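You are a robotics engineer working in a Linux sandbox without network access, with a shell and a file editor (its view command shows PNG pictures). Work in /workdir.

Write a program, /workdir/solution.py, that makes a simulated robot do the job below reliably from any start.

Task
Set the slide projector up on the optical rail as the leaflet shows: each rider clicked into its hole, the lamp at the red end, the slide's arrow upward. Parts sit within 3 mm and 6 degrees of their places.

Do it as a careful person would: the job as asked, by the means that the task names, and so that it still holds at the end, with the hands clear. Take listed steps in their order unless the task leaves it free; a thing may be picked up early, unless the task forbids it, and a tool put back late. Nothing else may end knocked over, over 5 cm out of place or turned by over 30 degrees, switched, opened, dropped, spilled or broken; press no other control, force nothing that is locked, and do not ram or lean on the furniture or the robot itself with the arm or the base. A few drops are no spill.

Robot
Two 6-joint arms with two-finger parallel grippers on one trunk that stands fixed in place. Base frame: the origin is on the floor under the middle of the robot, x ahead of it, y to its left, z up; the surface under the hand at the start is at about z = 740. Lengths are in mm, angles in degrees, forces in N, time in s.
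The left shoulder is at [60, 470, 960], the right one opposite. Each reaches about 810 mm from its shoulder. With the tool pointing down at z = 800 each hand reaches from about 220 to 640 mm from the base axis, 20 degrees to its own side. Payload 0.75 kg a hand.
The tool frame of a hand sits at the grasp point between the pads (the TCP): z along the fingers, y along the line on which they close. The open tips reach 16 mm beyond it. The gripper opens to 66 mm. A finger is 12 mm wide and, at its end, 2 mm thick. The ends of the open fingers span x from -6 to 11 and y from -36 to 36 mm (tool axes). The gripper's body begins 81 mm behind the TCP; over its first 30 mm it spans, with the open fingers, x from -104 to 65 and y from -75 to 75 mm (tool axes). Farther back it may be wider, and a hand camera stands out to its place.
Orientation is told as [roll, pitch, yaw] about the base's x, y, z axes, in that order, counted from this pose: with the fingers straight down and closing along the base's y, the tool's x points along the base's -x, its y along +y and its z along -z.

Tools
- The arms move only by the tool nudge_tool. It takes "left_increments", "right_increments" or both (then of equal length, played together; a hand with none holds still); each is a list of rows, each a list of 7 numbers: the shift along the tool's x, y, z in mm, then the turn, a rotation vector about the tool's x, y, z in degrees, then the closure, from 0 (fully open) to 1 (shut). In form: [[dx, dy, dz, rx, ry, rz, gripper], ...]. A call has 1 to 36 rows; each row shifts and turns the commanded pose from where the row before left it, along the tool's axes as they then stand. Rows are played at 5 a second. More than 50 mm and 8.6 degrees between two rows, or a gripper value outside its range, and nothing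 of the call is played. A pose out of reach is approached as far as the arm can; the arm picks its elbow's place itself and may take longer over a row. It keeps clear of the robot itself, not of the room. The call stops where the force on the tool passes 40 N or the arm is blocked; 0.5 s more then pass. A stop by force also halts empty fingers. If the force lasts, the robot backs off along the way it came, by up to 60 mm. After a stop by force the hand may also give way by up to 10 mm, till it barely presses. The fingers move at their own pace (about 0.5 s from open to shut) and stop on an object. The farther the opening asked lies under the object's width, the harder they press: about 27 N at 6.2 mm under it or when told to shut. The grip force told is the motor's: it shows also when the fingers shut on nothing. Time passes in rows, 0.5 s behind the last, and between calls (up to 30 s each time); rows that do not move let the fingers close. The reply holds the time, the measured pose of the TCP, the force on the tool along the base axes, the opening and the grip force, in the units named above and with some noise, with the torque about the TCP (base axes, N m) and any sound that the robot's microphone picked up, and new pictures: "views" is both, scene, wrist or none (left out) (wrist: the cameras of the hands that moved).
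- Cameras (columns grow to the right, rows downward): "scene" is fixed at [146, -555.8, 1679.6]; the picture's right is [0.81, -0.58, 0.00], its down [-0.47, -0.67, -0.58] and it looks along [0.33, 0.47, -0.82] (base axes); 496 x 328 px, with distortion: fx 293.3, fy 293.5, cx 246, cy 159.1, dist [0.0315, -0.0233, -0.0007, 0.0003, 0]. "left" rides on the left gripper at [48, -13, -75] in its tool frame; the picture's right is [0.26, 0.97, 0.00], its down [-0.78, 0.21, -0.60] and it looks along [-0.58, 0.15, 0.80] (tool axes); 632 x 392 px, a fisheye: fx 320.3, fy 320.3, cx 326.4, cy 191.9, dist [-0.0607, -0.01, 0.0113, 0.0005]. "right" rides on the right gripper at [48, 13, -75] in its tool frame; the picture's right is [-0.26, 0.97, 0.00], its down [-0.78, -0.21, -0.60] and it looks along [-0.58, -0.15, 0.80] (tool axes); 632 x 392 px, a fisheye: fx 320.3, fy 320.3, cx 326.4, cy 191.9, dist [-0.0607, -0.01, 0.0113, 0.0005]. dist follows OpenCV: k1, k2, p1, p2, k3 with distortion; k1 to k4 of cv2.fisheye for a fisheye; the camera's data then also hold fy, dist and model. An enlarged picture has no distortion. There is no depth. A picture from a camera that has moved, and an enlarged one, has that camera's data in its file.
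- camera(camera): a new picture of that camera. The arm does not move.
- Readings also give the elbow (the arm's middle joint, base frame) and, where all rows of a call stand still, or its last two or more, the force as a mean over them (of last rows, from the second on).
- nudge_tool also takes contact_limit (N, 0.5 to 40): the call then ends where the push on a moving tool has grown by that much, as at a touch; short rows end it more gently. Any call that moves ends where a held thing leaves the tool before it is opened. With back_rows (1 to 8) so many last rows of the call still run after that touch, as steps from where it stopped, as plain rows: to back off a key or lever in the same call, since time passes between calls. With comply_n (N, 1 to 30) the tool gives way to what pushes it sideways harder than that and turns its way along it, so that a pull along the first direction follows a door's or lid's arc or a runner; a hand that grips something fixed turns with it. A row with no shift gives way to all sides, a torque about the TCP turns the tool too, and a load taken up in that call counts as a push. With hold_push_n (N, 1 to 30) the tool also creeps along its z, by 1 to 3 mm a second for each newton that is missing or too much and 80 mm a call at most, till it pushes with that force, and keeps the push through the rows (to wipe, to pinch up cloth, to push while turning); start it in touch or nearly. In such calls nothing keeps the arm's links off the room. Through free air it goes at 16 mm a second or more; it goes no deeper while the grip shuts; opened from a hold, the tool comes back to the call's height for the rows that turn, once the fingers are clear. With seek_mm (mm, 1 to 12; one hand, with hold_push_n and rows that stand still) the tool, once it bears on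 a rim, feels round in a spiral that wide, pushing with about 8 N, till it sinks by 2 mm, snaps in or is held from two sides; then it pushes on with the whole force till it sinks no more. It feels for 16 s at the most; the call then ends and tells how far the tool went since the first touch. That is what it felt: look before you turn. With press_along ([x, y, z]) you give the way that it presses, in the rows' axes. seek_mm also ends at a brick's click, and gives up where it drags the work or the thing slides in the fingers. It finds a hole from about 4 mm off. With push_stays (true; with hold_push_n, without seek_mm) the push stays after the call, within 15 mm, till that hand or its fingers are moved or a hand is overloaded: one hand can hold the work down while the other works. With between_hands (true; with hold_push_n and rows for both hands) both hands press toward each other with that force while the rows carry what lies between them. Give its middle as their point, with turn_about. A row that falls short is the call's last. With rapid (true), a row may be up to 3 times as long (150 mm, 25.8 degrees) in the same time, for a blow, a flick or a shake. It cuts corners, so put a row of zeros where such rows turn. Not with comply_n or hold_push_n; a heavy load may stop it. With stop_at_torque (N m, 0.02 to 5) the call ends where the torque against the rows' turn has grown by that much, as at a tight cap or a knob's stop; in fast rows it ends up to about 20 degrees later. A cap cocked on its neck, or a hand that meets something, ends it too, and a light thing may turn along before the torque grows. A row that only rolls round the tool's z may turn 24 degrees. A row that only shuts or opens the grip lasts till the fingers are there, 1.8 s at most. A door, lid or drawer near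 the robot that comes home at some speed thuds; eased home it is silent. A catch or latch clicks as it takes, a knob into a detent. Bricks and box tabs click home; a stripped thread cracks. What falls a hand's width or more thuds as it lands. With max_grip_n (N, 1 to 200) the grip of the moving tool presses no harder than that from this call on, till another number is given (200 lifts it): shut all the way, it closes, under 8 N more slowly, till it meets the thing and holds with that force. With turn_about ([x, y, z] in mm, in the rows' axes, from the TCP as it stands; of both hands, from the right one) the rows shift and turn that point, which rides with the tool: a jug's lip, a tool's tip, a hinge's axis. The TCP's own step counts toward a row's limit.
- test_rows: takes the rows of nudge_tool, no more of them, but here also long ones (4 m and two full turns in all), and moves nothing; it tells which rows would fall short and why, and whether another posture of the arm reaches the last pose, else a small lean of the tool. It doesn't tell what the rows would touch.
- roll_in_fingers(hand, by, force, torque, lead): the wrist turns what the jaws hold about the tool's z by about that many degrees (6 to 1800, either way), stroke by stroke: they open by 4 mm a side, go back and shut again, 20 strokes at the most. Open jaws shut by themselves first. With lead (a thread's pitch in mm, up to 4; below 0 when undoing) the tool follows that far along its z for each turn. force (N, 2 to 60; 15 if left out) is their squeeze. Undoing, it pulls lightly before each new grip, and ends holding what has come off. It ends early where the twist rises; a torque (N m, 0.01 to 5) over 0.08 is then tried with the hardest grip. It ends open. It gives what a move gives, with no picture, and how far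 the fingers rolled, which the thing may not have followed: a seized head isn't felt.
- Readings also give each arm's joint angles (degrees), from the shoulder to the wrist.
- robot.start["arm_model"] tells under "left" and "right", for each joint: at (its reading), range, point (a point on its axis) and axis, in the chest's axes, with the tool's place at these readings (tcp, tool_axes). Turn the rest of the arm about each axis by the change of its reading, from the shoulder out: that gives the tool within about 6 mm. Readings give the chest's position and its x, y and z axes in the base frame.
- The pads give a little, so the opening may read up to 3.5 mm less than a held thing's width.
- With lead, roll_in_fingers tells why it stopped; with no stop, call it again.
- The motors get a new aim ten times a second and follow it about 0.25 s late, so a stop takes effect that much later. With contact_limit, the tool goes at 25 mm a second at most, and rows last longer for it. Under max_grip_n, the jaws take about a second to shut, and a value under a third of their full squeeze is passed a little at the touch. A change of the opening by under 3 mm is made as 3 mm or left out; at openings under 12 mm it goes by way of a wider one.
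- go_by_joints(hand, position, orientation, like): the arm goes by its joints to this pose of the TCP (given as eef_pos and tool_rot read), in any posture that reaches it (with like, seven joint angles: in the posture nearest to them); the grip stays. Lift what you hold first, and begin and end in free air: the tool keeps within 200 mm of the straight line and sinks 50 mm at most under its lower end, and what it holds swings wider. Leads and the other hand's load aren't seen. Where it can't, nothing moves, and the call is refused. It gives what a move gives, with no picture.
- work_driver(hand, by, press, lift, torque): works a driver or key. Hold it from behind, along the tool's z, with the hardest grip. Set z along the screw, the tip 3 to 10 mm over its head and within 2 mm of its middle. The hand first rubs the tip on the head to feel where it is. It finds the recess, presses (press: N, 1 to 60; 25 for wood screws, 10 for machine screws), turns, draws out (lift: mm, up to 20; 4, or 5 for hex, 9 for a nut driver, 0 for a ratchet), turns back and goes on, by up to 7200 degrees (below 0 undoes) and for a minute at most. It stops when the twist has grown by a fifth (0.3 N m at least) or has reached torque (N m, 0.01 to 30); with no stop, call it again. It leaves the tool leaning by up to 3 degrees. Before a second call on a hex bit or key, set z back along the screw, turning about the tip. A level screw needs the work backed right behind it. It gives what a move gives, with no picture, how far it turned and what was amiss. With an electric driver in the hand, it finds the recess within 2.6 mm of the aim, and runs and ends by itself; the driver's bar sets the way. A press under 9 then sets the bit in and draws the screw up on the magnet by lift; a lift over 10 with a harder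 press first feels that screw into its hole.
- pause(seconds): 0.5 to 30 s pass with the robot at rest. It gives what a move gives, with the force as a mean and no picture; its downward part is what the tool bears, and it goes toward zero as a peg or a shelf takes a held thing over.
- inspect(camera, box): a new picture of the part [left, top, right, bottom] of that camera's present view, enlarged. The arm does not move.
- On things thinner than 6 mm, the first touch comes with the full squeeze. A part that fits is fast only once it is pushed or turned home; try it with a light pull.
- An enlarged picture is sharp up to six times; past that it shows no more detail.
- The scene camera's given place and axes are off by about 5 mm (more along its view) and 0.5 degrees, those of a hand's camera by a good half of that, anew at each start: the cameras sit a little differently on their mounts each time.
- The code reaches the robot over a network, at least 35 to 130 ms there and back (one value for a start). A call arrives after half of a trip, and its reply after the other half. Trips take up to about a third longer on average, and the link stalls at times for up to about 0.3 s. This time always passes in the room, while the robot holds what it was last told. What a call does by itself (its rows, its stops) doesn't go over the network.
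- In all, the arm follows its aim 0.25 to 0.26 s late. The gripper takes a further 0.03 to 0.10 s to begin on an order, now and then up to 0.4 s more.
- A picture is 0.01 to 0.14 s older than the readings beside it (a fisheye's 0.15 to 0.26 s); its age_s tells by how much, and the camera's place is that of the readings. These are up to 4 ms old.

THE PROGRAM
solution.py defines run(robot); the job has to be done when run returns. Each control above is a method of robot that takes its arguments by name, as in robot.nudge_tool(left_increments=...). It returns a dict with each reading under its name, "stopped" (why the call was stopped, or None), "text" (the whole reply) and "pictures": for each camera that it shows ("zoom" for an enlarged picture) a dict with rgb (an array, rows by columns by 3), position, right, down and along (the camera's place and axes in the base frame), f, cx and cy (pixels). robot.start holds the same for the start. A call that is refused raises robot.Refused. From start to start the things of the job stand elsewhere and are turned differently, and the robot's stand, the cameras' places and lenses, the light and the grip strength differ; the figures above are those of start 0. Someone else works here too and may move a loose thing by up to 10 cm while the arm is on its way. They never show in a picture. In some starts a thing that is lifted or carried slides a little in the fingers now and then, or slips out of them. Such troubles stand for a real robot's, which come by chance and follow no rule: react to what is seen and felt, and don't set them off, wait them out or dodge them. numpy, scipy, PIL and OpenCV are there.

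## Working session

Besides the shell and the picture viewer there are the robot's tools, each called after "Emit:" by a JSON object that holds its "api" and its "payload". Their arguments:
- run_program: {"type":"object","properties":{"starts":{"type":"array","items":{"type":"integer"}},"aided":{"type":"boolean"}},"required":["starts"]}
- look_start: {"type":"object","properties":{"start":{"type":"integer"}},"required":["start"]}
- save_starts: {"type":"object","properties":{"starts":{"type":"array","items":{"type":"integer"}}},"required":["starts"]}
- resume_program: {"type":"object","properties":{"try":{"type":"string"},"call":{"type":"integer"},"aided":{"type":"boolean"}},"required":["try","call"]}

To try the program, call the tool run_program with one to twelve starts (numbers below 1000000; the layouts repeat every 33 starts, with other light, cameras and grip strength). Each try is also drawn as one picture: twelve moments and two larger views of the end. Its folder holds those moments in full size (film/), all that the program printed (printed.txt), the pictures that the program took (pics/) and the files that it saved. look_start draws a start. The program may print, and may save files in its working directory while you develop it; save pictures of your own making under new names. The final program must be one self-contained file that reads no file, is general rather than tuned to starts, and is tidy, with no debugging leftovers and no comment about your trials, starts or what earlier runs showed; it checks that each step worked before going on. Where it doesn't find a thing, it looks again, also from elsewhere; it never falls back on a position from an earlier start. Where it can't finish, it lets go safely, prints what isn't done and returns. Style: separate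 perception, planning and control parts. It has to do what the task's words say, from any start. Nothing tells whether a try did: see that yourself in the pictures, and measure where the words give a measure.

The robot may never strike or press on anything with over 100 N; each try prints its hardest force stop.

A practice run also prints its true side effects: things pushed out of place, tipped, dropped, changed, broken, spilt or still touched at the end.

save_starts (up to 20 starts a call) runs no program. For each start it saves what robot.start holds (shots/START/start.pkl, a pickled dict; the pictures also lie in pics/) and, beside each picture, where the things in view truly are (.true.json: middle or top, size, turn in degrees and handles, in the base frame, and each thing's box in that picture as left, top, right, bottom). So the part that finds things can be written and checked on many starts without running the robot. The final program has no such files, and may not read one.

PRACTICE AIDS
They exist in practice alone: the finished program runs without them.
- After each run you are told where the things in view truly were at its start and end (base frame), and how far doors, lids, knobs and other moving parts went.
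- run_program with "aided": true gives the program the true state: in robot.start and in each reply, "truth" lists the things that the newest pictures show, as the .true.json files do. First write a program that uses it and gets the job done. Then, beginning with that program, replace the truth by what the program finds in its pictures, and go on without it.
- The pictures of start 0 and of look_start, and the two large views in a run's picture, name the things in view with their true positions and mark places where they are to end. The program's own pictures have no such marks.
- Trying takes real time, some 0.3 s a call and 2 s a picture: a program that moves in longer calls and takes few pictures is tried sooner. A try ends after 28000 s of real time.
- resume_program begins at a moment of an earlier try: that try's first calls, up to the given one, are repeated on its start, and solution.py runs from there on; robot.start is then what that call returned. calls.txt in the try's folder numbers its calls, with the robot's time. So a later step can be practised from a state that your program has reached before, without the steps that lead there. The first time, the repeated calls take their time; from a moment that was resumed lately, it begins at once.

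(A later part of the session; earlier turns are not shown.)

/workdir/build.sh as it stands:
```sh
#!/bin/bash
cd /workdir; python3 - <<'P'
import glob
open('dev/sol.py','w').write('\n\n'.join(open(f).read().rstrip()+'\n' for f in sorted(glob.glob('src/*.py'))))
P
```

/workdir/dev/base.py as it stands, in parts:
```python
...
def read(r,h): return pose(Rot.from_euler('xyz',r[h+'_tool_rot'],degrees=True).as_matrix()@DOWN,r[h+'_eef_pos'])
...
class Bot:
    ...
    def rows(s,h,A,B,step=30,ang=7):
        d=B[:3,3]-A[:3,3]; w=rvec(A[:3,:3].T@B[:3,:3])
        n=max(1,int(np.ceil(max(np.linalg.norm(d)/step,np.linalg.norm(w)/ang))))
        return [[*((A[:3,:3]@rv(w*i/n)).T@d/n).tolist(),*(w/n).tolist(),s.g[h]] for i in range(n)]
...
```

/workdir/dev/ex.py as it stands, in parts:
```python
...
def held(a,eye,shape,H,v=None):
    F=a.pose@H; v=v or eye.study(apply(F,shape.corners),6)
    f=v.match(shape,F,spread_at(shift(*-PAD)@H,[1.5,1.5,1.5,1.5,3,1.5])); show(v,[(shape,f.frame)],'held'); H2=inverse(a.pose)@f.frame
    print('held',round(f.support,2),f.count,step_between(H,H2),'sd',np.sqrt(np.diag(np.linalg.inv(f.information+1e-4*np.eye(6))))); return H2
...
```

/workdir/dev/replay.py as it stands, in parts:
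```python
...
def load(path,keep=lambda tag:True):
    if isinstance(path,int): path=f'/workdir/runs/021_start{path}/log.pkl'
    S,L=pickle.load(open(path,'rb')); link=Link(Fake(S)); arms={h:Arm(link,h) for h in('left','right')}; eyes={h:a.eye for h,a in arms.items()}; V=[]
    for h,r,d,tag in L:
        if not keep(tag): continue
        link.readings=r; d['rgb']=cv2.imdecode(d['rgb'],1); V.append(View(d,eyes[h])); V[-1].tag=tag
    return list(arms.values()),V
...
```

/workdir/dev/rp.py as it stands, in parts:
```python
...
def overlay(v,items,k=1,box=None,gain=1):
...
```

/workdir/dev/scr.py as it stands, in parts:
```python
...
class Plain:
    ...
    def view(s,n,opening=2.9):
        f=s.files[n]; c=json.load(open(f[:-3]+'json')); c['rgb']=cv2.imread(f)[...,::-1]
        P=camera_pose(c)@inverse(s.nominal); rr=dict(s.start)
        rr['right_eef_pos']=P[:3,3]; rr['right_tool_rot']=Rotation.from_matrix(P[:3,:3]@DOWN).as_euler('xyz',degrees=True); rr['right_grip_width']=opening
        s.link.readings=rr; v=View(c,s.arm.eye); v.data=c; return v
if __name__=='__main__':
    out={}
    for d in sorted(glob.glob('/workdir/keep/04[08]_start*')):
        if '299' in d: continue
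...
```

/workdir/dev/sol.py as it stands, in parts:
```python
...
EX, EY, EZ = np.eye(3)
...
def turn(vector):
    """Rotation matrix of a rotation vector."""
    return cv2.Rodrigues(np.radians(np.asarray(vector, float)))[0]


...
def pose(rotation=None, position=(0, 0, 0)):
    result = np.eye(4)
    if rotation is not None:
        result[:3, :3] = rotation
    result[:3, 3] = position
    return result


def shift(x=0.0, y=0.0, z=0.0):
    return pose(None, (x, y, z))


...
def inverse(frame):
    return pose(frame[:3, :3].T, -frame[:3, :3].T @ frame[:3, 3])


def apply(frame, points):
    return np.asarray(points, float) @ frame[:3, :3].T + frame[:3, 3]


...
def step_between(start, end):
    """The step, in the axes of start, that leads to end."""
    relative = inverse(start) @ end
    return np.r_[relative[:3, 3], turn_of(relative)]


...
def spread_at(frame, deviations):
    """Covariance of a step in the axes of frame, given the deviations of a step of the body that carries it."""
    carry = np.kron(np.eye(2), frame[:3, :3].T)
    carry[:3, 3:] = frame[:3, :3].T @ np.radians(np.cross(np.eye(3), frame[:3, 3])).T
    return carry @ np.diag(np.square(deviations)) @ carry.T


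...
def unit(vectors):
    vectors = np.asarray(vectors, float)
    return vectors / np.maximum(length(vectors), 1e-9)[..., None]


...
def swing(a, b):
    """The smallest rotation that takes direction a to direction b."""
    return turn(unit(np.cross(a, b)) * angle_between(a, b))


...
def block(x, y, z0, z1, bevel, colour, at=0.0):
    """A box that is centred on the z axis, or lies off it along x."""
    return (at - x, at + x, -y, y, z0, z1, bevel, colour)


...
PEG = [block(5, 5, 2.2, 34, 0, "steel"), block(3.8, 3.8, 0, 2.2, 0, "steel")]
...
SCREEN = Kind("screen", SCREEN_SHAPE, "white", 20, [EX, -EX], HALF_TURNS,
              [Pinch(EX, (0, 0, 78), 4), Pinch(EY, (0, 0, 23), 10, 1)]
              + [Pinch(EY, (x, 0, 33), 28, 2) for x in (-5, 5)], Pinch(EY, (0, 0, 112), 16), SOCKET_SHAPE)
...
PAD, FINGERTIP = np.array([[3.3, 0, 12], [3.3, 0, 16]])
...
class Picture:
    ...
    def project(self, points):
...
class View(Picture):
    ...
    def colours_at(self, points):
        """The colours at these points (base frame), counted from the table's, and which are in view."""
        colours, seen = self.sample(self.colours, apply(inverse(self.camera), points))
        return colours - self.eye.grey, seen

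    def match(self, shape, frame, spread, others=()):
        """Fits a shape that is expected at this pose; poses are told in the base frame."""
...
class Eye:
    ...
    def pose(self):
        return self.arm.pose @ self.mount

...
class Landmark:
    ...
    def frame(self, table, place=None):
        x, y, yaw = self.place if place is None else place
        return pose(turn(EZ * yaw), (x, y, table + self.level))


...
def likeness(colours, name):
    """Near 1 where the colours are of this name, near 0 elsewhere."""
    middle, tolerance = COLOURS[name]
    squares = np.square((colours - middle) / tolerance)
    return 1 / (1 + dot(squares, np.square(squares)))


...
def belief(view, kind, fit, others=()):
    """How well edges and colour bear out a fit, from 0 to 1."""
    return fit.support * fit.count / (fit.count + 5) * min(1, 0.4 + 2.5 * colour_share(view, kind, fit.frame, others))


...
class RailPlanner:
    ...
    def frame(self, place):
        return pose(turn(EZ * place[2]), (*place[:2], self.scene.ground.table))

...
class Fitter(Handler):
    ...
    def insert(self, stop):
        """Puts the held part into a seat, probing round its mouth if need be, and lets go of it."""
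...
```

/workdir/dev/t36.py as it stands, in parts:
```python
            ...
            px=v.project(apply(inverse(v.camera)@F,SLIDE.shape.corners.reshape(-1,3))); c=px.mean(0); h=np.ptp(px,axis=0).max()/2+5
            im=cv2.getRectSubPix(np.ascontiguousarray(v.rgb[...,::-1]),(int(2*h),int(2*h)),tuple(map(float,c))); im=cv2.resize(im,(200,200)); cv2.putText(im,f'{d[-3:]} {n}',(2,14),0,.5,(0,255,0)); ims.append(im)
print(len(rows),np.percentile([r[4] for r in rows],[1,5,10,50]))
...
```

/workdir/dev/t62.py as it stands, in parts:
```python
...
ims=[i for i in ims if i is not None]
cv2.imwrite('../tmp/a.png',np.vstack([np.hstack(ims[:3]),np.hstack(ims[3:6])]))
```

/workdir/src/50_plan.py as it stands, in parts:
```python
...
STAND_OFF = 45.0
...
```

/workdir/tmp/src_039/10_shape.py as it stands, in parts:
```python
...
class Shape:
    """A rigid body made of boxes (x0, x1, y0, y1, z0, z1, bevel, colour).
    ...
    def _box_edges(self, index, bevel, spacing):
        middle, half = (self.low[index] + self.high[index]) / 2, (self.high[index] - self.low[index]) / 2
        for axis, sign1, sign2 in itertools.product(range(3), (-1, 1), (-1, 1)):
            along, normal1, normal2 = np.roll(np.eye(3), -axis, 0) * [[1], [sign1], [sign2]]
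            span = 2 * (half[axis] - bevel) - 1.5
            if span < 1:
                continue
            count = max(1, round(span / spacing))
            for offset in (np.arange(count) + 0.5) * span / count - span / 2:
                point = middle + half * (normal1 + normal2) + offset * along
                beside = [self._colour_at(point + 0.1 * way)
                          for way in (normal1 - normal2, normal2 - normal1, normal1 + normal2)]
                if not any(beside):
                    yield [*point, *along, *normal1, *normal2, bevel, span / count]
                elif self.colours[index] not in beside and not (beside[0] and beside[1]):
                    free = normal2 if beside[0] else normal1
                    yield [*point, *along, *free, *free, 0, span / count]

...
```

```bash
cd /workdir/dev; cat > t67.py <<'E'
from scr import *
out={}; rows=[]
for d in sorted(glob.glob('/workdir/keep/04[08]_start*')):
    if '299' in d: continue
    R=Plain(d); ks=sorted(R.files); best=[]
    for n in ks:
        if n<380 or 'right' not in R.files[n]: continue
        v=R.view(n); P=R.arm.pose
        pts=apply(P,[(x,2,z) for x in (22,28,34) for z in (0,8,16)]); c,seen=v.colours_at(pts)
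        fin=apply(P,[(x,y,z) for x,y,z in ((9,-4,10),(9,4,10),(11,-5,0),(11,5,0))]); f,_=v.colours_at(fin)
        best.append((likeness(c,'white').mean()+c[:,0].mean()*.3-.3*f[:,0].max(),n))
    best.sort(reverse=True); top=best[0][0]; g=min(n for s,n in best if s>top-.25); i=ks.index(g)
    seq=ks[i-2:i+6]; out[d]=seq; print(d[-12:],[(round(float(s),2),n) for s,n in best[:3]],seq)
    row=[]
    for n in seq:
        im=cv2.imread(R.files[n]); H,W=im.shape[:2]; im=im[:,(W-min(H,W))//2:][:,:min(H,W)]; t=cv2.resize(im,(125,125),interpolation=cv2.INTER_AREA); cv2.putText(t,f'{d[-3:]} {n}',(2,12),0,.4,(0,255,255)); row.append(t)
    rows.append(np.hstack(row))
rows.append(rows[0]*0)
cv2.imwrite('../tmp/a.png',np.hstack([np.vstack(rows[:12]),np.vstack(rows[12:])]))
pickle.dump(out,open('scr.pkl','wb'))
E
python3 t67.py
```

```text
040_start292 [(1.0, 540), (0.16, 507), (0.13, 696)] [527, 538, 540, 542, 548, 557, 563, 573]
040_start293 [(1.03, 677), (0.22, 426), (0.2, 643)] [665, 675, 677, 679, 687, 695, 700, 710]
040_start294 [(0.88, 522), (0.27, 723), (0.17, 484)] [509, 520, 522, 524, 526, 532, 542, 549]
040_start295 [(1.02, 611), (0.35, 573), (0.13, 793)] [598, 608, 611, 613, 622, 630, 637, 648]
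040_start296 [(0.99, 575), (0.21, 745), (0.09, 538)] [561, 572, 575, 577, 585, 593, 598, 609]
040_start297 [(1.05, 520), (0.19, 677), (0.17, 486)] [508, 518, 520, 522, 529, 538, 543, 553]
040_start298 [(1.05, 545), (0.17, 511), (0.1, 704)] [533, 543, 545, 547, 554, 562, 568, 578]
040_start300 [(1.04, 576), (0.28, 754), (0.14, 542)] [564, 574, 576, 578, 586, 595, 600, 610]
040_start301 [(1.0, 548), (0.13, 514), (0.11, 725)] [536, 546, 548, 551, 560, 568, 573, 584]
040_start302 [(1.42, 484), (1.36, 566), (1.06, 517)] [471, 482, 484, 486, 493, 500, 505, 515]
040_start303 [(1.02, 515), (0.18, 707), (0.14, 481)] [503, 513, 515, 517, 525, 537, 544, 549]
048_start304 [(1.03, 508), (0.17, 677), (0.15, 473)] [493, 506, 508, 510, 517, 525, 531, 541]
048_start305 [(1.01, 524), (0.12, 683), (0.06, 490)] [512, 522, 524, 526, 533, 541, 547, 557]
048_start306 [(1.33, 547), (1.33, 541), (1.32, 526)] [513, 524, 526, 528, 530, 536, 538, 541]
048_start307 [(1.01, 514), (0.16, 719), (0.08, 652)] [501, 512, 514, 516, 523, 531, 536, 546]
048_start308 [(1.06, 589), (0.12, 555), (0.05, 757)] [577, 587, 589, 591, 601, 608, 613, 623]
048_start309 [(1.0, 616), (0.31, 385), (0.16, 800)] [603, 614, 616, 618, 627, 634, 639, 650]
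048_start310 [(1.0, 519), (0.2, 665), (0.19, 485)] [507, 517, 519, 521, 528, 537, 542, 552]
048_start311 [(1.02, 602), (0.21, 799), (0.16, 564)] [589, 600, 602, 604, 612, 622, 627, 637]
048_start312 [(1.04, 573), (0.05, 713), (0.05, 737)] [559, 571, 573, 576, 583, 591, 596, 608]
048_start313 [(1.03, 514), (0.12, 681), (-0.02, 660)] [501, 512, 514, 516, 523, 531, 537, 547]
048_start314 [(1.05, 590), (0.18, 554), (0.16, 780)] [578, 588, 590, 592, 603, 611, 622, 627]
048_start315 [(1.02, 540), (0.27, 702), (0.17, 504)] [527, 537, 540, 542, 548, 555, 560, 573]
```

View /workdir/tmp/a.png

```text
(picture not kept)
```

```bash
cd /workdir; cd dev; cat > t68.py <<'E'
from scr import *
R=Plain('/workdir/keep/048_start306')
def canon(v,S=420,f=700):
    # re-project onto a fixed pinhole aimed at the plate
    back=inverse(R.arm.eye.mount); c=unit(apply(back,(24,0,30))); Rm=swing(EZ,c)
    y,x=np.indices((S*3//2,S//2*1)); d=np.stack([(x-S/4)/f,(y-S*.75)/f,np.ones(x.shape)],-1)@turn(EZ*-15).T@Rm.T
    px=v.project(d*100).astype(np.float32); return cv2.remap(np.ascontiguousarray(v.rgb[...,::-1]),px,None,cv2.INTER_CUBIC)
ims=[]
for n in (524,526,528,530,536,544,563,573):
    t=canon(R.view(n)); cv2.putText(t,str(n),(2,12),0,.5,(0,255,255)); ims.append(t)
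cv2.imwrite('../tmp/a.png',np.hstack(ims))
E
python3 t68.py
```

```text
(no output)
```

View /workdir/tmp/a.png

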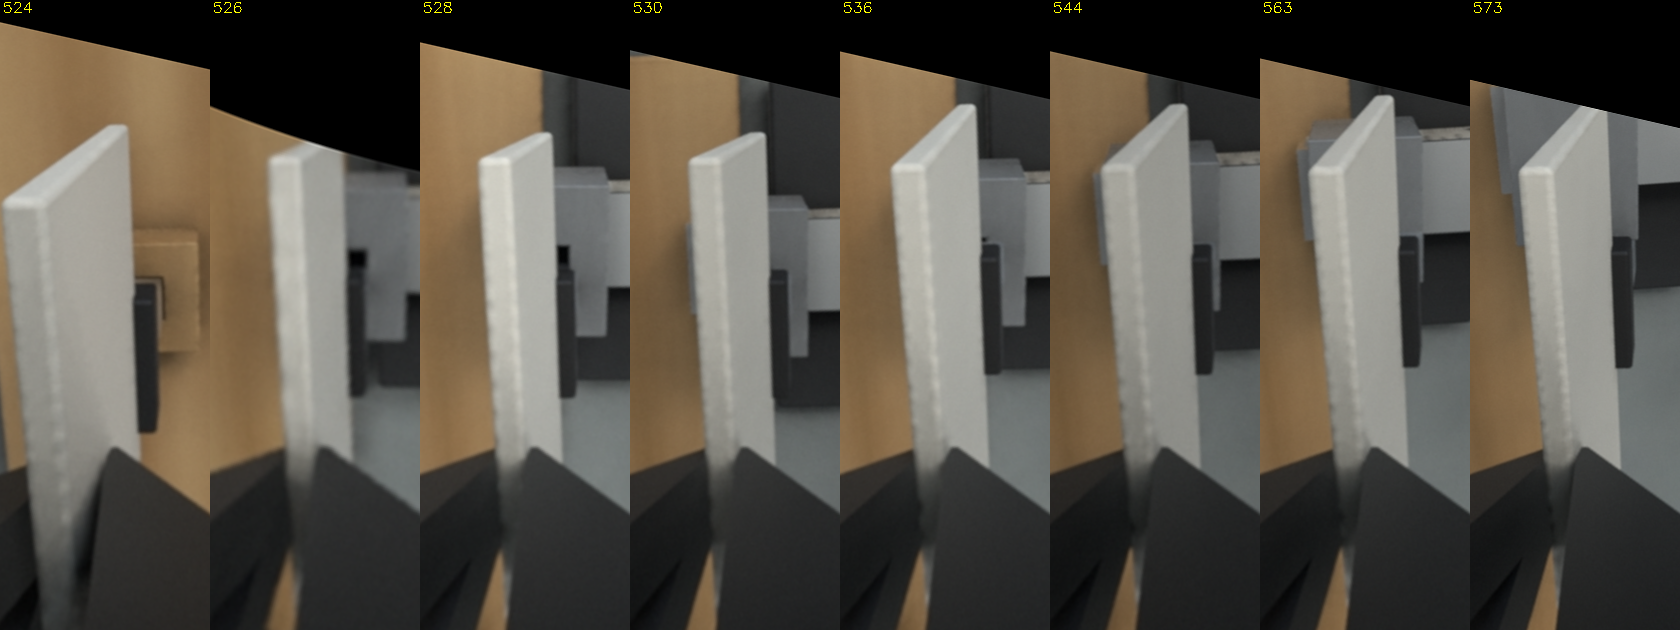

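```bash
cd /workdir/dev; grep -n "STAND_OFF" ../src/50_plan.py | head -2; cat >> scr.py <<'E'
def sequences():
    Q=pickle.load(open('/workdir/dev/scr.pkl','rb'))
    more={294:8,303:6,314:6}
    for d,seq in Q.items():
        n=int(d[-3:]); seq=seq[:more.get(n,5)]
        if n==302: seq=[422,432,435,437,443]
        if n==306: seq=[513,524,526,528,530,536,538,541,544,547,549,555,563,565,573]
        yield d,seq
def first_grasp(R,seq):
    a=R.arm; v=R.view(seq[0],20); P=a.pose; x=unit(P[:3,1]*[1,1,0]); F=pose(np.array([x,np.cross(EZ,x),EZ]).T,apply(P,PAD+(STAND_OFF+10)*EZ))@shift(z=-78)
    f=v.match(SCREEN.shape,F,spread_at(shift(z=-78),[7,7,7,4,4,4])); f=v.match(SCREEN.shape,f.frame,spread_at(shift(z=-78),[2,2,2,2,2,2]))
    R.view(seq[1]); P=a.pose; F=pose(f.frame[:3,:3],apply(P,PAD))@shift(z=-78)
    return inverse(F)@P,f.support
E
python3 - <<'E'
s=open('scr.py').read(); i=s.index("if __name__"); j=s.index("def sequences"); open('scr.py','w').write(s[:i]+s[j:])
E
cat > t69.py <<'E'
from scr import *
import sys
dev=eval(sys.argv[1])
for d,seq in sequences():
    if len(sys.argv)>2 and d[-3:] not in sys.argv[2]: continue
    R=Plain(d); a=R.arm; grasp,s=first_grasp(R,seq)
    v=R.view(seq[1]); pads=a.pose@shift(*PAD); held=inverse(pads)@a.pose@inverse(grasp)
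    for dv in ([2,1.5,2,2,3,2],[1,1,1,1,1,1]):
        f=v.match(SCREEN.shape,pads@held,spread_at(held,dv)); held=inverse(pads)@f.frame
    c=apply(held,(0,0,78)); nx=held[:3,0]*np.sign(held[1,0])
    print(d[-3:],'sight %.2f first %.2f'%(s,belief(v,SCREEN,f)),'centre',c,'normal',np.degrees(nx[[0,2]]))
    for n in seq[2:7]:
        v=R.view(n); pads=a.pose@shift(*PAD); down=-pads[2,:3]*[1,0,1]; row=[]
        for sl in range(0,31,6):
            h=shift(*sl*down)@held; f=v.match(SCREEN.shape,pads@h,spread_at(h,dev)); st=step_between(pads,f.frame@inverse(held))
            row.append('%.2f/%2d/%4.1f'%(belief(v,SCREEN,f),f.count,st[2]))
        print('    ',n,'  '.join(row),flush=True)
E
time python3 t69.py "[2,.3,2,.4,3,.4]"
```

```text
6:STAND_OFF = 45.0
132:                     lambda frames: obstacles.cost(frames @ shift(z=-0.6 * STAND_OFF), opening) / 3):
292 sight 0.94 first 0.71 centre [ 0.33 -0.08 -0.27] normal [ 0.03 -0.11]
     540 0.74/50/-1.0  0.72/50/ 0.1  0.63/45/12.9  0.63/46/15.7  0.55/52/18.1  0.39/53/22.3
     542 0.73/62/-0.4  0.72/61/ 0.8  0.67/52/13.1  0.65/58/16.0  0.65/60/17.7  0.38/58/29.1
     548 0.75/60/-0.4  0.68/63/ 0.4  0.59/61/11.7  0.55/60/15.3  0.63/60/17.3  0.36/57/28.3
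293 sight 0.97 first 0.68 centre [-0.88 -0.21 -2.27] normal [-0.73  0.01]
     677 0.81/47/ 0.4  0.77/54/ 3.0  0.76/56/ 4.5  0.56/48/14.8  0.60/44/21.9  0.51/52/24.1
     679 0.82/62/ 0.7  0.83/63/ 1.6  0.80/67/ 2.7  0.59/59/18.5  0.57/63/20.4  0.55/65/22.9
     687 0.81/64/-0.4  0.81/66/ 1.0  0.63/62/ 9.3  0.55/60/17.0  0.58/63/21.3  0.43/59/27.6
294 sight 0.95 first 0.75 centre [ 2.1   0.26 -2.92] normal [-0.59  0.44]
     522 0.65/48/ 0.3  0.66/53/ 2.7  0.65/50/12.1  0.62/47/17.4  0.61/48/19.2  0.37/51/29.6
     524 0.65/67/ 1.1  0.69/57/ 8.7  0.64/63/10.9  0.59/61/16.2  0.55/65/18.9  0.37/58/27.2
     526 0.67/65/-0.0  0.64/64/ 4.9  0.68/60/10.1  0.58/66/13.2  0.56/65/20.0  0.35/59/29.2
     532 0.67/67/ 0.1  0.67/68/ 2.2  0.65/61/ 9.9  0.58/65/13.8  0.54/65/19.9  0.42/59/28.9
     542 0.71/65/-0.3  0.73/57/ 7.7  0.68/62/10.7  0.66/64/12.0  0.53/65/18.2  0.38/58/29.4
295 sight 0.97 first 0.75 centre [-1.96  0.37 -3.82] normal [-0.62  0.77]
     611 0.78/43/-0.1  0.81/46/ 1.3  0.75/50/ 4.0  0.65/43/16.0  0.59/41/17.9  0.24/24/29.5
     613 0.79/57/-1.1  0.80/61/ 1.2  0.69/53/ 9.1  0.60/54/14.7  0.56/59/17.1  0.42/46/29.7
     622 0.78/58/-0.7  0.78/61/ 0.8  0.62/51/13.3  0.62/55/14.6  0.59/60/16.7  0.34/46/28.3
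296 sight 0.80 first 0.62 centre [ 2.11 -0.3  -0.9 ] normal [-0.32 -0.1 ]
     575 0.73/49/-1.3  0.69/53/ 1.6  0.62/46/14.8  0.62/48/17.1  0.55/53/19.9  0.29/46/28.3
     577 0.77/64/-1.6  0.72/66/-0.1  0.64/57/14.4  0.64/59/17.0  0.61/62/19.5  0.35/57/28.0
     585 0.70/64/-1.5  0.67/66/ 0.7  0.58/56/14.4  0.58/61/17.4  0.58/62/20.0  0.36/63/29.2
297 sight 0.94 first 0.68 centre [ 1.11 -0.14  0.91] normal [-0.4   0.14]
     520 0.74/47/-1.2  0.72/47/ 1.3  0.59/42/11.7  0.64/40/17.1  0.68/45/19.2  0.36/40/29.4
     522 0.75/62/-0.6  0.73/64/ 1.0  0.62/55/12.2  0.63/53/17.9  0.63/57/20.5  0.49/51/27.1
     529 0.73/60/ 0.1  0.71/63/ 1.2  0.62/64/ 6.1  0.60/52/19.6  0.60/54/21.2  0.57/59/24.3
298 sight 0.95 first 0.69 centre [ 1.37 -0.04  0.59] normal [ 0.09 -0.09]
     545 0.78/43/-0.1  0.76/44/ 1.2  0.73/43/ 2.5  0.60/37/18.9  0.62/40/22.1  0.58/41/24.1
     547 0.82/53/ 0.1  0.82/55/ 1.1  0.65/45/13.2  0.59/44/20.2  0.60/50/22.4  0.60/51/24.7
     554 0.81/55/-0.0  0.80/56/ 0.6  0.76/55/ 1.6  0.54/41/18.7  0.57/50/22.0  0.56/52/25.1
300 sight 0.91 first 0.70 centre [1.49 1.5  0.04] normal [0.5  2.18]
     576 0.70/50/-5.4  0.67/36/ 4.0  0.65/43/ 7.5  0.35/39/16.4  0.40/30/23.2  0.41/30/29.0
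     578 0.71/54/-0.0  0.74/52/ 4.6  0.74/54/ 6.2  0.48/46/16.7  0.33/39/23.5  0.32/34/31.1
     586 0.73/47/ 0.5  0.69/43/ 4.9  0.71/54/ 6.6  0.37/41/18.3  0.31/30/22.7  0.35/36/31.2
301 sight 0.87 first 0.72 centre [-0.11 -0.11 -0.95] normal [-0.17  0.18]
     548 0.65/41/-1.7  0.59/36/ 5.6  0.63/36/13.1  0.66/39/15.8  0.61/47/18.7  0.36/42/29.4
     551 0.77/53/-0.1  0.77/54/ 0.7  0.68/46/13.9  0.71/49/16.2  0.70/51/17.6  0.36/49/29.1
     560 0.76/53/-0.4  0.76/55/ 0.8  0.68/46/13.3  0.68/50/16.2  0.66/52/18.1  0.32/52/29.8
302 sight 0.89 first 0.68 centre [ 1.26 -0.23  0.05] normal [-0.14 -0.02]
     435 0.68/48/-1.9  0.63/49/ 0.9  0.66/43/12.6  0.62/48/15.1  0.60/51/17.3  0.37/46/30.2
     437 0.71/61/-0.5  0.67/63/-0.1  0.65/53/12.8  0.63/57/16.0  0.63/59/17.3  0.38/54/27.8
     443 0.69/60/-0.5  0.68/61/ 0.0  0.64/59/10.7  0.61/57/16.0  0.62/59/17.6  0.33/57/30.5
303 sight 0.92 first 0.69 centre [ 0.01 -0.35  0.54] normal [-0.12 -0.22]
     515 0.75/46/-0.6  0.73/49/ 1.3  0.71/50/ 2.6  0.53/34/20.2  0.55/35/23.0  0.65/42/25.8
     517 0.74/60/ 0.1  0.73/62/ 1.3  0.72/62/ 2.5  0.63/36/19.4  0.52/60/25.8  0.59/43/26.2
     525 0.74/59/ 0.1  0.74/62/ 1.2  0.72/61/ 2.4  0.55/36/20.6  0.60/43/24.0  0.60/43/26.2
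     537 0.69/58/-0.3  0.69/61/ 0.8  0.64/63/ 3.6  0.59/69/10.3  0.41/43/24.2  0.53/48/27.5
304 sight 0.83 first 0.65 centre [-0.34 -0.12 -0.01] normal [-0.16  0.26]
     508 0.69/51/-1.3  0.65/54/ 1.4  0.65/48/11.7  0.62/48/13.7  0.58/54/16.2  0.30/47/29.4
     510 0.73/64/-0.5  0.71/65/ 0.4  0.66/57/12.0  0.63/60/13.9  0.62/64/16.1  0.40/59/29.2
     517 0.68/63/-0.1  0.68/63/ 0.6  0.61/59/13.2  0.61/59/14.6  0.59/65/17.0  0.39/60/29.3
305 sight 0.92 first 0.67 centre [ 0.6  -0.11 -0.63] normal [ 0.01 -0.11]
     524 0.74/53/-1.2  0.66/55/ 1.3  0.59/50/13.3  0.60/53/15.3  0.51/56/18.0  0.34/49/29.0
     526 0.74/66/-0.9  0.73/67/-0.1  0.65/58/12.4  0.64/63/14.9  0.56/71/17.2  0.37/68/30.0
     533 0.71/65/-0.9  0.70/66/ 0.3  0.68/66/ 1.2  0.60/65/16.1  0.60/67/17.8  0.35/62/30.5
306 sight 0.79 first 0.67 centre [0.92 1.23 0.89] normal [-0.63  1.49]
     526 0.38/35/ 1.0  0.45/29/ 9.0  0.57/32/14.7  0.75/29/20.3  0.71/32/23.0  0.72/33/26.0
     528 0.38/45/ 0.1  0.48/31/ 8.8  0.54/34/13.5  0.71/30/20.1  0.64/39/23.7  0.67/35/26.5
     530 0.41/44/ 0.6  0.49/41/10.2  0.58/36/14.6  0.62/42/18.9  0.64/40/22.6  0.61/36/24.6
     536 0.50/63/ 1.8  0.55/55/10.9  0.63/48/15.8  0.64/47/20.1  0.64/60/21.9  0.64/41/30.1
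     538 0.48/63/ 1.6  0.54/54/10.9  0.62/48/15.6  0.66/49/19.8  0.65/58/21.5  0.64/41/30.2
307 sight 0.93 first 0.72 centre [ 0.08  0.24 -2.41] normal [-0.75  0.43]
     514 0.78/53/ 0.0  0.78/55/ 1.7  0.77/56/ 3.1  0.65/50/15.4  0.63/52/17.4  0.34/48/29.3
     516 0.81/68/ 0.2  0.81/69/ 1.3  0.70/65/ 9.0  0.63/68/14.7  0.63/69/15.9  0.40/68/28.2
     523 0.81/66/-0.3  0.80/68/ 1.0  0.76/69/ 2.4  0.58/65/14.5  0.54/69/16.8  0.39/65/29.5
308 sight 0.86 first 0.75 centre [0.43 0.25 2.25] normal [-0.13  0.37]
     589 0.71/43/-0.7  0.65/37/ 8.0  0.66/39/13.1  0.65/40/15.4  0.63/42/17.5  0.33/47/29.3
     591 0.78/52/-0.0  0.80/54/ 2.1  0.69/50/10.9  0.68/50/16.6  0.69/51/18.0  0.37/49/28.8
     601 0.77/53/ 0.2  0.76/53/ 1.6  0.67/49/11.3  0.65/49/15.8  0.63/50/18.6  0.33/50/30.2
309 sight 0.89 first 0.66 centre [ 0.63 -0.27  0.23] normal [-0.37 -0.07]
     616 0.70/47/-1.5  0.64/48/ 1.5  0.59/41/14.2  0.56/48/16.9  0.57/53/19.6  0.32/45/30.2
     618 0.71/60/-0.2  0.69/62/ 0.8  0.62/57/15.9  0.64/57/17.6  0.64/58/19.0  0.37/56/29.0
     627 0.73/60/-0.5  0.73/61/ 0.5  0.62/53/15.1  0.61/57/16.9  0.61/58/19.0  0.36/55/29.0
310 sight 0.96 first 0.69 centre [-0.05  0.26 -1.57] normal [0.05 0.31]
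     519 0.81/48/ 0.7  0.79/42/ 1.8  0.76/47/ 3.5  0.64/32/19.3  0.61/32/22.3  0.58/35/24.8
     521 0.84/62/ 0.1  0.81/62/ 1.0  0.79/64/ 2.4  0.67/37/19.4  0.67/37/21.7  0.65/40/25.7
     528 0.77/62/-0.1  0.76/56/ 1.4  0.73/67/ 2.0  0.60/42/19.3  0.60/40/23.0  0.63/41/25.7
311 sight 0.90 first 0.62 centre [ 1.2  -0.1  -1.64] normal [-0.5   0.04]
     602 0.82/46/ 3.5  0.82/45/ 4.8  0.77/50/ 7.3  0.72/55/ 9.4  0.59/42/25.0  0.61/43/27.5
     604 0.81/62/ 2.8  0.82/64/ 5.0  0.81/66/ 5.8  0.62/58/18.0  0.58/53/25.1  0.60/52/26.8
     612 0.77/59/ 2.7  0.79/63/ 4.4  0.75/63/ 6.0  0.69/68/ 8.2  0.57/58/20.8  0.45/53/28.8
312 sight 0.90 first 0.77 centre [ 0.97  0.31 -0.18] normal [-0.   0.4]
     573 0.81/34/ 0.9  0.73/37/ 2.3  0.65/38/ 4.0  0.56/32/17.5  0.60/33/19.7  0.47/38/22.9
     576 0.86/47/ 1.4  0.86/47/ 2.2  0.67/51/ 3.4  0.57/36/17.7  0.57/35/20.1  0.60/48/23.3
     583 0.86/47/ 1.0  0.86/48/ 1.8  0.85/48/ 2.3  0.49/40/17.6  0.51/40/21.1  0.54/48/23.1
313 sight 0.94 first 0.71 centre [ 2.32 -0.06  0.55] normal [ 0.05 -0.2 ]
     514 0.80/45/-1.0  0.73/46/ 1.4  0.61/36/15.0  0.59/42/18.2  0.60/47/21.1  0.58/46/23.1
     516 0.78/59/-0.6  0.78/56/ 1.0  0.66/52/12.7  0.66/47/17.4  0.63/51/20.6  0.65/54/23.7
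     523 0.78/56/ 0.1  0.78/56/ 0.8  0.76/61/ 2.0  0.62/49/18.4  0.61/54/20.7  0.61/54/22.8
314 sight 0.88 first 0.69 centre [ 0.49  0.12 -3.02] normal [-0.55  0.33]
     590 0.77/46/-0.4  0.78/48/ 1.1  0.73/51/ 3.7  0.65/44/17.6  0.47/51/20.8  0.29/42/29.1
     592 0.81/62/-0.4  0.80/64/ 0.9  0.68/56/11.0  0.66/50/15.8  0.62/61/19.0  0.42/60/30.2
     603 0.80/62/-0.5  0.80/64/ 0.7  0.66/57/11.1  0.56/59/16.6  0.59/61/19.1  0.40/57/30.8
     611 0.78/62/-0.5  0.77/64/ 0.9  0.70/65/ 2.8  0.55/56/16.2  0.53/59/18.6  0.39/54/28.1
315 sight 0.87 first 0.71 centre [ 0.52  0.27 -3.4 ] normal [-0.71  0.45]
     540 0.76/51/-0.2  0.76/53/ 1.0  0.62/46/12.6  0.67/50/14.5  0.58/54/17.6  0.34/44/28.0
     542 0.79/67/-0.4  0.80/67/ 1.0  0.65/64/12.5  0.64/66/13.9  0.48/60/22.0  0.46/61/28.7
     548 0.75/67/-0.1  0.74/67/ 1.0  0.56/61/11.8  0.56/66/13.5  0.55/67/14.7  0.40/62/29.8
real	1m9.197s
user	1m9.725s
sys	0m0.453s
```

```bash
cd /workdir; python3 - <<'E'
import sys; sys.path.insert(0,'dev'); from ed import sub
sub('src/10_shape.py','count = max(1, round(span / spacing))','count = max(1, round(span / np.broadcast_to(spacing, 3)[axis]))')
E
./build.sh; cd dev; cat > t70.py <<'E'
from scr import *
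import sys
D=[]
for d,seq in sequences():
    R=Plain(d); a=R.arm; grasp,s=first_grasp(R,seq); V=[]
    for n in seq[1:]:
        v=R.view(n); v.pads=a.pose@shift(*PAD); v.n=n; V.append(v)
    D.append((int(d[-3:]),inverse(shift(*PAD))@inverse(grasp),V))
def trial(shape,dev,show=False):
    SCREEN.shape=shape; M=[];B=[];Z=[];C=[]
    for run,held,V in D:
        v=V[0]
        for dv in ([2,1.5,2,2,3,2],[1,1,1,1,1,1]):
            f=v.match(shape,v.pads@held,spread_at(held,dv)); held=inverse(v.pads)@f.frame
        c=apply(held,(0,0,78)); nx=held[:3,0]*np.sign(held[1,0]); C.append([*c,*np.degrees(nx[[0,2]])])
        if show: print(run,'first %.2f'%belief(v,SCREEN,f),np.array(C[-1]))
        for v in V[1:4] if run!=306 else V[1:7]:
            down=-v.pads[2,:3]*[1,0,1]; row=[]
            for sl in range(0,31,6):
                h=shift(*sl*down)@held; f=v.match(shape,v.pads@h,spread_at(h,dev)); st=step_between(v.pads,f.frame@inverse(held)); row.append((belief(v,SCREEN,f),f.count,st[2],st[4]))
            row=np.array(row)
            if show or run==306: print('    ',v.n,'  '.join('%.2f/%2d/%4.1f/%4.1f'%tuple(r) for r in row))
            if run!=306: M.append(row[0,0]-row[abs(row[:,2])>4,0].max()); B.append(row[0,0]); Z.append(row[0,2])
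    print('belief',np.percentile(B,[0,10,50]),'margin',np.percentile(M,[0,5,10,50]),'z sd %.2f'%np.std(Z),'first',np.mean(C,0),np.std(C,0),flush=True)
def mk(sp,t=2.1,b=.7): return Shape([block(6,14,34,46,.7,'black'),block(t,45,40,112,b,'white')]+PEG,spacing=sp)
if __name__=='__main__':
  for sp in (4,(.5,6,6),(.3,8,8)):
    for dev in ([2,.3,2,.4,3,.4],):
        print(sp,dev); trial(mk(sp),dev)
E
time python3 t70.py
```

```text
4 [2, 0.3, 2, 0.4, 3, 0.4]
     526 0.38/35/ 1.0/ 1.6  0.45/29/ 9.0/-2.3  0.57/32/14.7/ 2.0  0.75/29/20.3/ 1.3  0.71/32/23.0/ 1.1  0.72/33/26.0/ 0.8
     528 0.38/45/ 0.1/-1.6  0.48/31/ 8.8/-1.5  0.54/34/13.5/-2.4  0.71/30/20.1/-1.1  0.64/39/23.7/-0.1  0.67/35/26.5/-0.6
     530 0.41/44/ 0.6/-1.6  0.49/41/10.2/ 0.0  0.58/36/14.6/-2.4  0.62/42/18.9/-0.6  0.64/40/22.6/-1.3  0.61/36/24.6/-1.6
     536 0.50/63/ 1.8/ 2.0  0.55/55/10.9/ 1.8  0.63/48/15.8/ 1.9  0.64/47/20.1/ 1.8  0.64/60/21.9/ 1.9  0.64/41/30.1/ 1.5
     538 0.48/63/ 1.6/ 2.0  0.54/54/10.9/ 1.7  0.62/48/15.6/ 1.9  0.66/49/19.8/ 1.8  0.65/58/21.5/ 1.9  0.64/41/30.2/ 1.4
     541 0.39/44/ 1.4/ 3.8  0.44/26/ 8.6/ 0.5  0.57/36/16.4/ 2.4  0.60/37/19.4/ 3.3  0.61/43/21.8/ 3.1  0.51/29/29.8/ 0.7
belief [0.65 0.69 0.76] margin [-0.04 -0.01  0.    0.11] z sd 1.16 first [ 0.63  0.12 -0.78 -0.27  0.3 ] [0.97 0.44 1.56 0.32 0.55]
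(0.5, 6, 6) [2, 0.3, 2, 0.4, 3, 0.4]
     526 0.37/60/-0.0/ 3.0  0.58/60/ 9.9/ 0.8  0.58/61/11.1/ 0.8  0.54/62/15.7/ 0.5  0.65/44/26.6/-2.8  0.64/50/32.2/ 0.1
     528 0.48/71/ 6.0/-2.3  0.45/57/ 7.5/-2.7  0.46/60/11.4/-2.6  0.45/60/12.5/-2.7  0.49/55/22.4/-2.9  0.60/47/29.2/-4.5
     530 0.49/71/ 6.7/-2.5  0.48/58/ 8.0/-2.8  0.47/79/13.2/-0.9  0.53/55/21.6/-2.8  0.60/54/25.3/-3.4  0.64/48/29.2/-4.4
     536 0.51/79/ 4.7/ 2.2  0.49/83/11.4/ 3.7  0.51/83/12.4/ 3.6  0.63/82/21.1/ 1.5  0.59/71/25.3/ 1.2  0.55/72/27.6/ 0.6
     538 0.48/80/ 5.1/ 2.5  0.51/81/ 7.2/ 1.9  0.51/83/12.5/ 3.4  0.57/86/21.2/ 2.5  0.61/84/25.5/ 1.4  0.59/84/27.0/ 1.3
     541 0.34/63/ 3.2/-2.2  0.42/64/ 8.0/ 1.0  0.47/65/10.8/ 3.8  0.59/50/25.2/ 0.1  0.62/52/27.4/ 0.7  0.62/52/29.1/ 0.4
belief [0.58 0.64 0.71] margin [-0.05 -0.02 -0.    0.09] z sd 1.03 first [ 0.63 -0.    0.06 -0.25  0.2 ] [0.95 0.69 1.85 0.31 0.95]
(0.3, 8, 8) [2, 0.3, 2, 0.4, 3, 0.4]
     526 0.50/52/ 6.6/ 0.4  0.59/51/ 8.7/ 0.1  0.64/71/10.7/ 0.7  0.62/72/12.0/ 0.7  0.47/53/23.0/-0.5  0.59/53/31.9/-1.1
     528 0.41/90/ 1.2/ 5.7  0.49/84/ 4.6/ 0.8  0.43/84/11.8/-0.7  0.50/86/19.7/-0.6  0.54/56/25.0/-2.9  0.54/54/26.9/-4.0
     530 0.52/81/ 6.7/-2.4  0.56/83/11.5/-1.4  0.55/86/12.6/-1.3  0.57/57/21.7/-2.8  0.64/54/25.2/-3.4  0.57/54/28.1/-4.3
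     536 0.41/91/ 2.3/ 6.6  0.49/91/11.3/ 3.8  0.65/87/20.7/ 1.6  0.65/87/21.2/ 1.5  0.60/86/26.2/ 0.7  0.58/87/26.0/ 0.7
     538 0.27/90/-0.5/ 1.2  0.50/91/11.6/ 3.6  0.51/91/12.5/ 3.5  0.52/92/21.1/ 2.5  0.58/88/25.1/ 1.5  0.57/67/27.7/-0.3
     541 0.33/75/ 1.9/-1.8  0.47/70/ 8.3/ 1.1  0.47/75/10.8/ 3.9  0.59/53/25.2/ 0.1  0.60/53/27.0/-0.2  0.61/54/28.4/-0.4
belief [0.56 0.62 0.71] margin [-0.08 -0.04 -0.03  0.08] z sd 1.19 first [ 0.6   0.01 -0.18 -0.27  0.2 ] [0.92 0.73 1.95 0.31 1.03]
real	2m59.628s
user	3m0.473s
sys	0m1.799s
```

```bash
cd /workdir/dev; cat > t71.py <<'E'
from scr import *
shape=Shape([block(6,14,34,46,.7,'black'),block(2.1,45,40,112,.7,'white')]+PEG,spacing=(.8,4,4))
ims=[]
for d,seq in sequences():
    if d[-3:] not in '294 302 312': continue
    R=Plain(d); a=R.arm; grasp,s=first_grasp(R,seq); held=inverse(shift(*PAD))@inverse(grasp)
    v=R.view(seq[1]); pads=a.pose@shift(*PAD)
    for dv in ([2,1.5,2,2,3,2],[1,1,1,1,1,1]):
        f=v.match(shape,pads@held,spread_at(held,dv)); held=inverse(pads)@f.frame
    v=R.view(seq[3]); pads=a.pose@shift(*PAD)
    for sl in (0,12):
        h=shift(z=sl)@held; f=v.match(shape,pads@h,spread_at(h,[2,.3,2,.4,3,.4])); print(d[-3:],v.focal,v.size,f.support)
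        px=v.project(apply(inverse(v.camera)@f.frame,[(0,45,112),(0,-45,112),(0,45,40),(0,-45,40)])); px=px[px[:,1].argsort()[:2]]; x,y=px.min(0).astype(int)-(20,15); y=max(y,0)
        w=int(v.focal*.36); im=overlay(v,[(shape,f.frame,[])],3,(x,y,x+w,y+2*w)); ims.append(cv2.resize(im,(330,660),interpolation=cv2.INTER_AREA))
cv2.imwrite('../tmp/a.png',np.hstack(ims))
E
python3 t71.py
```

```text
294 322.5 [632 632] 0.7188388294484529
294 322.5 [632 632] 0.6005256397165208
302 364.6 [632 632] 0.7338976573739472
302 364.6 [632 632] 0.6812018513266029
312 318.2 [632 632] 0.8603641172896537
312 318.2 [632 632] 0.7081133509389133
```

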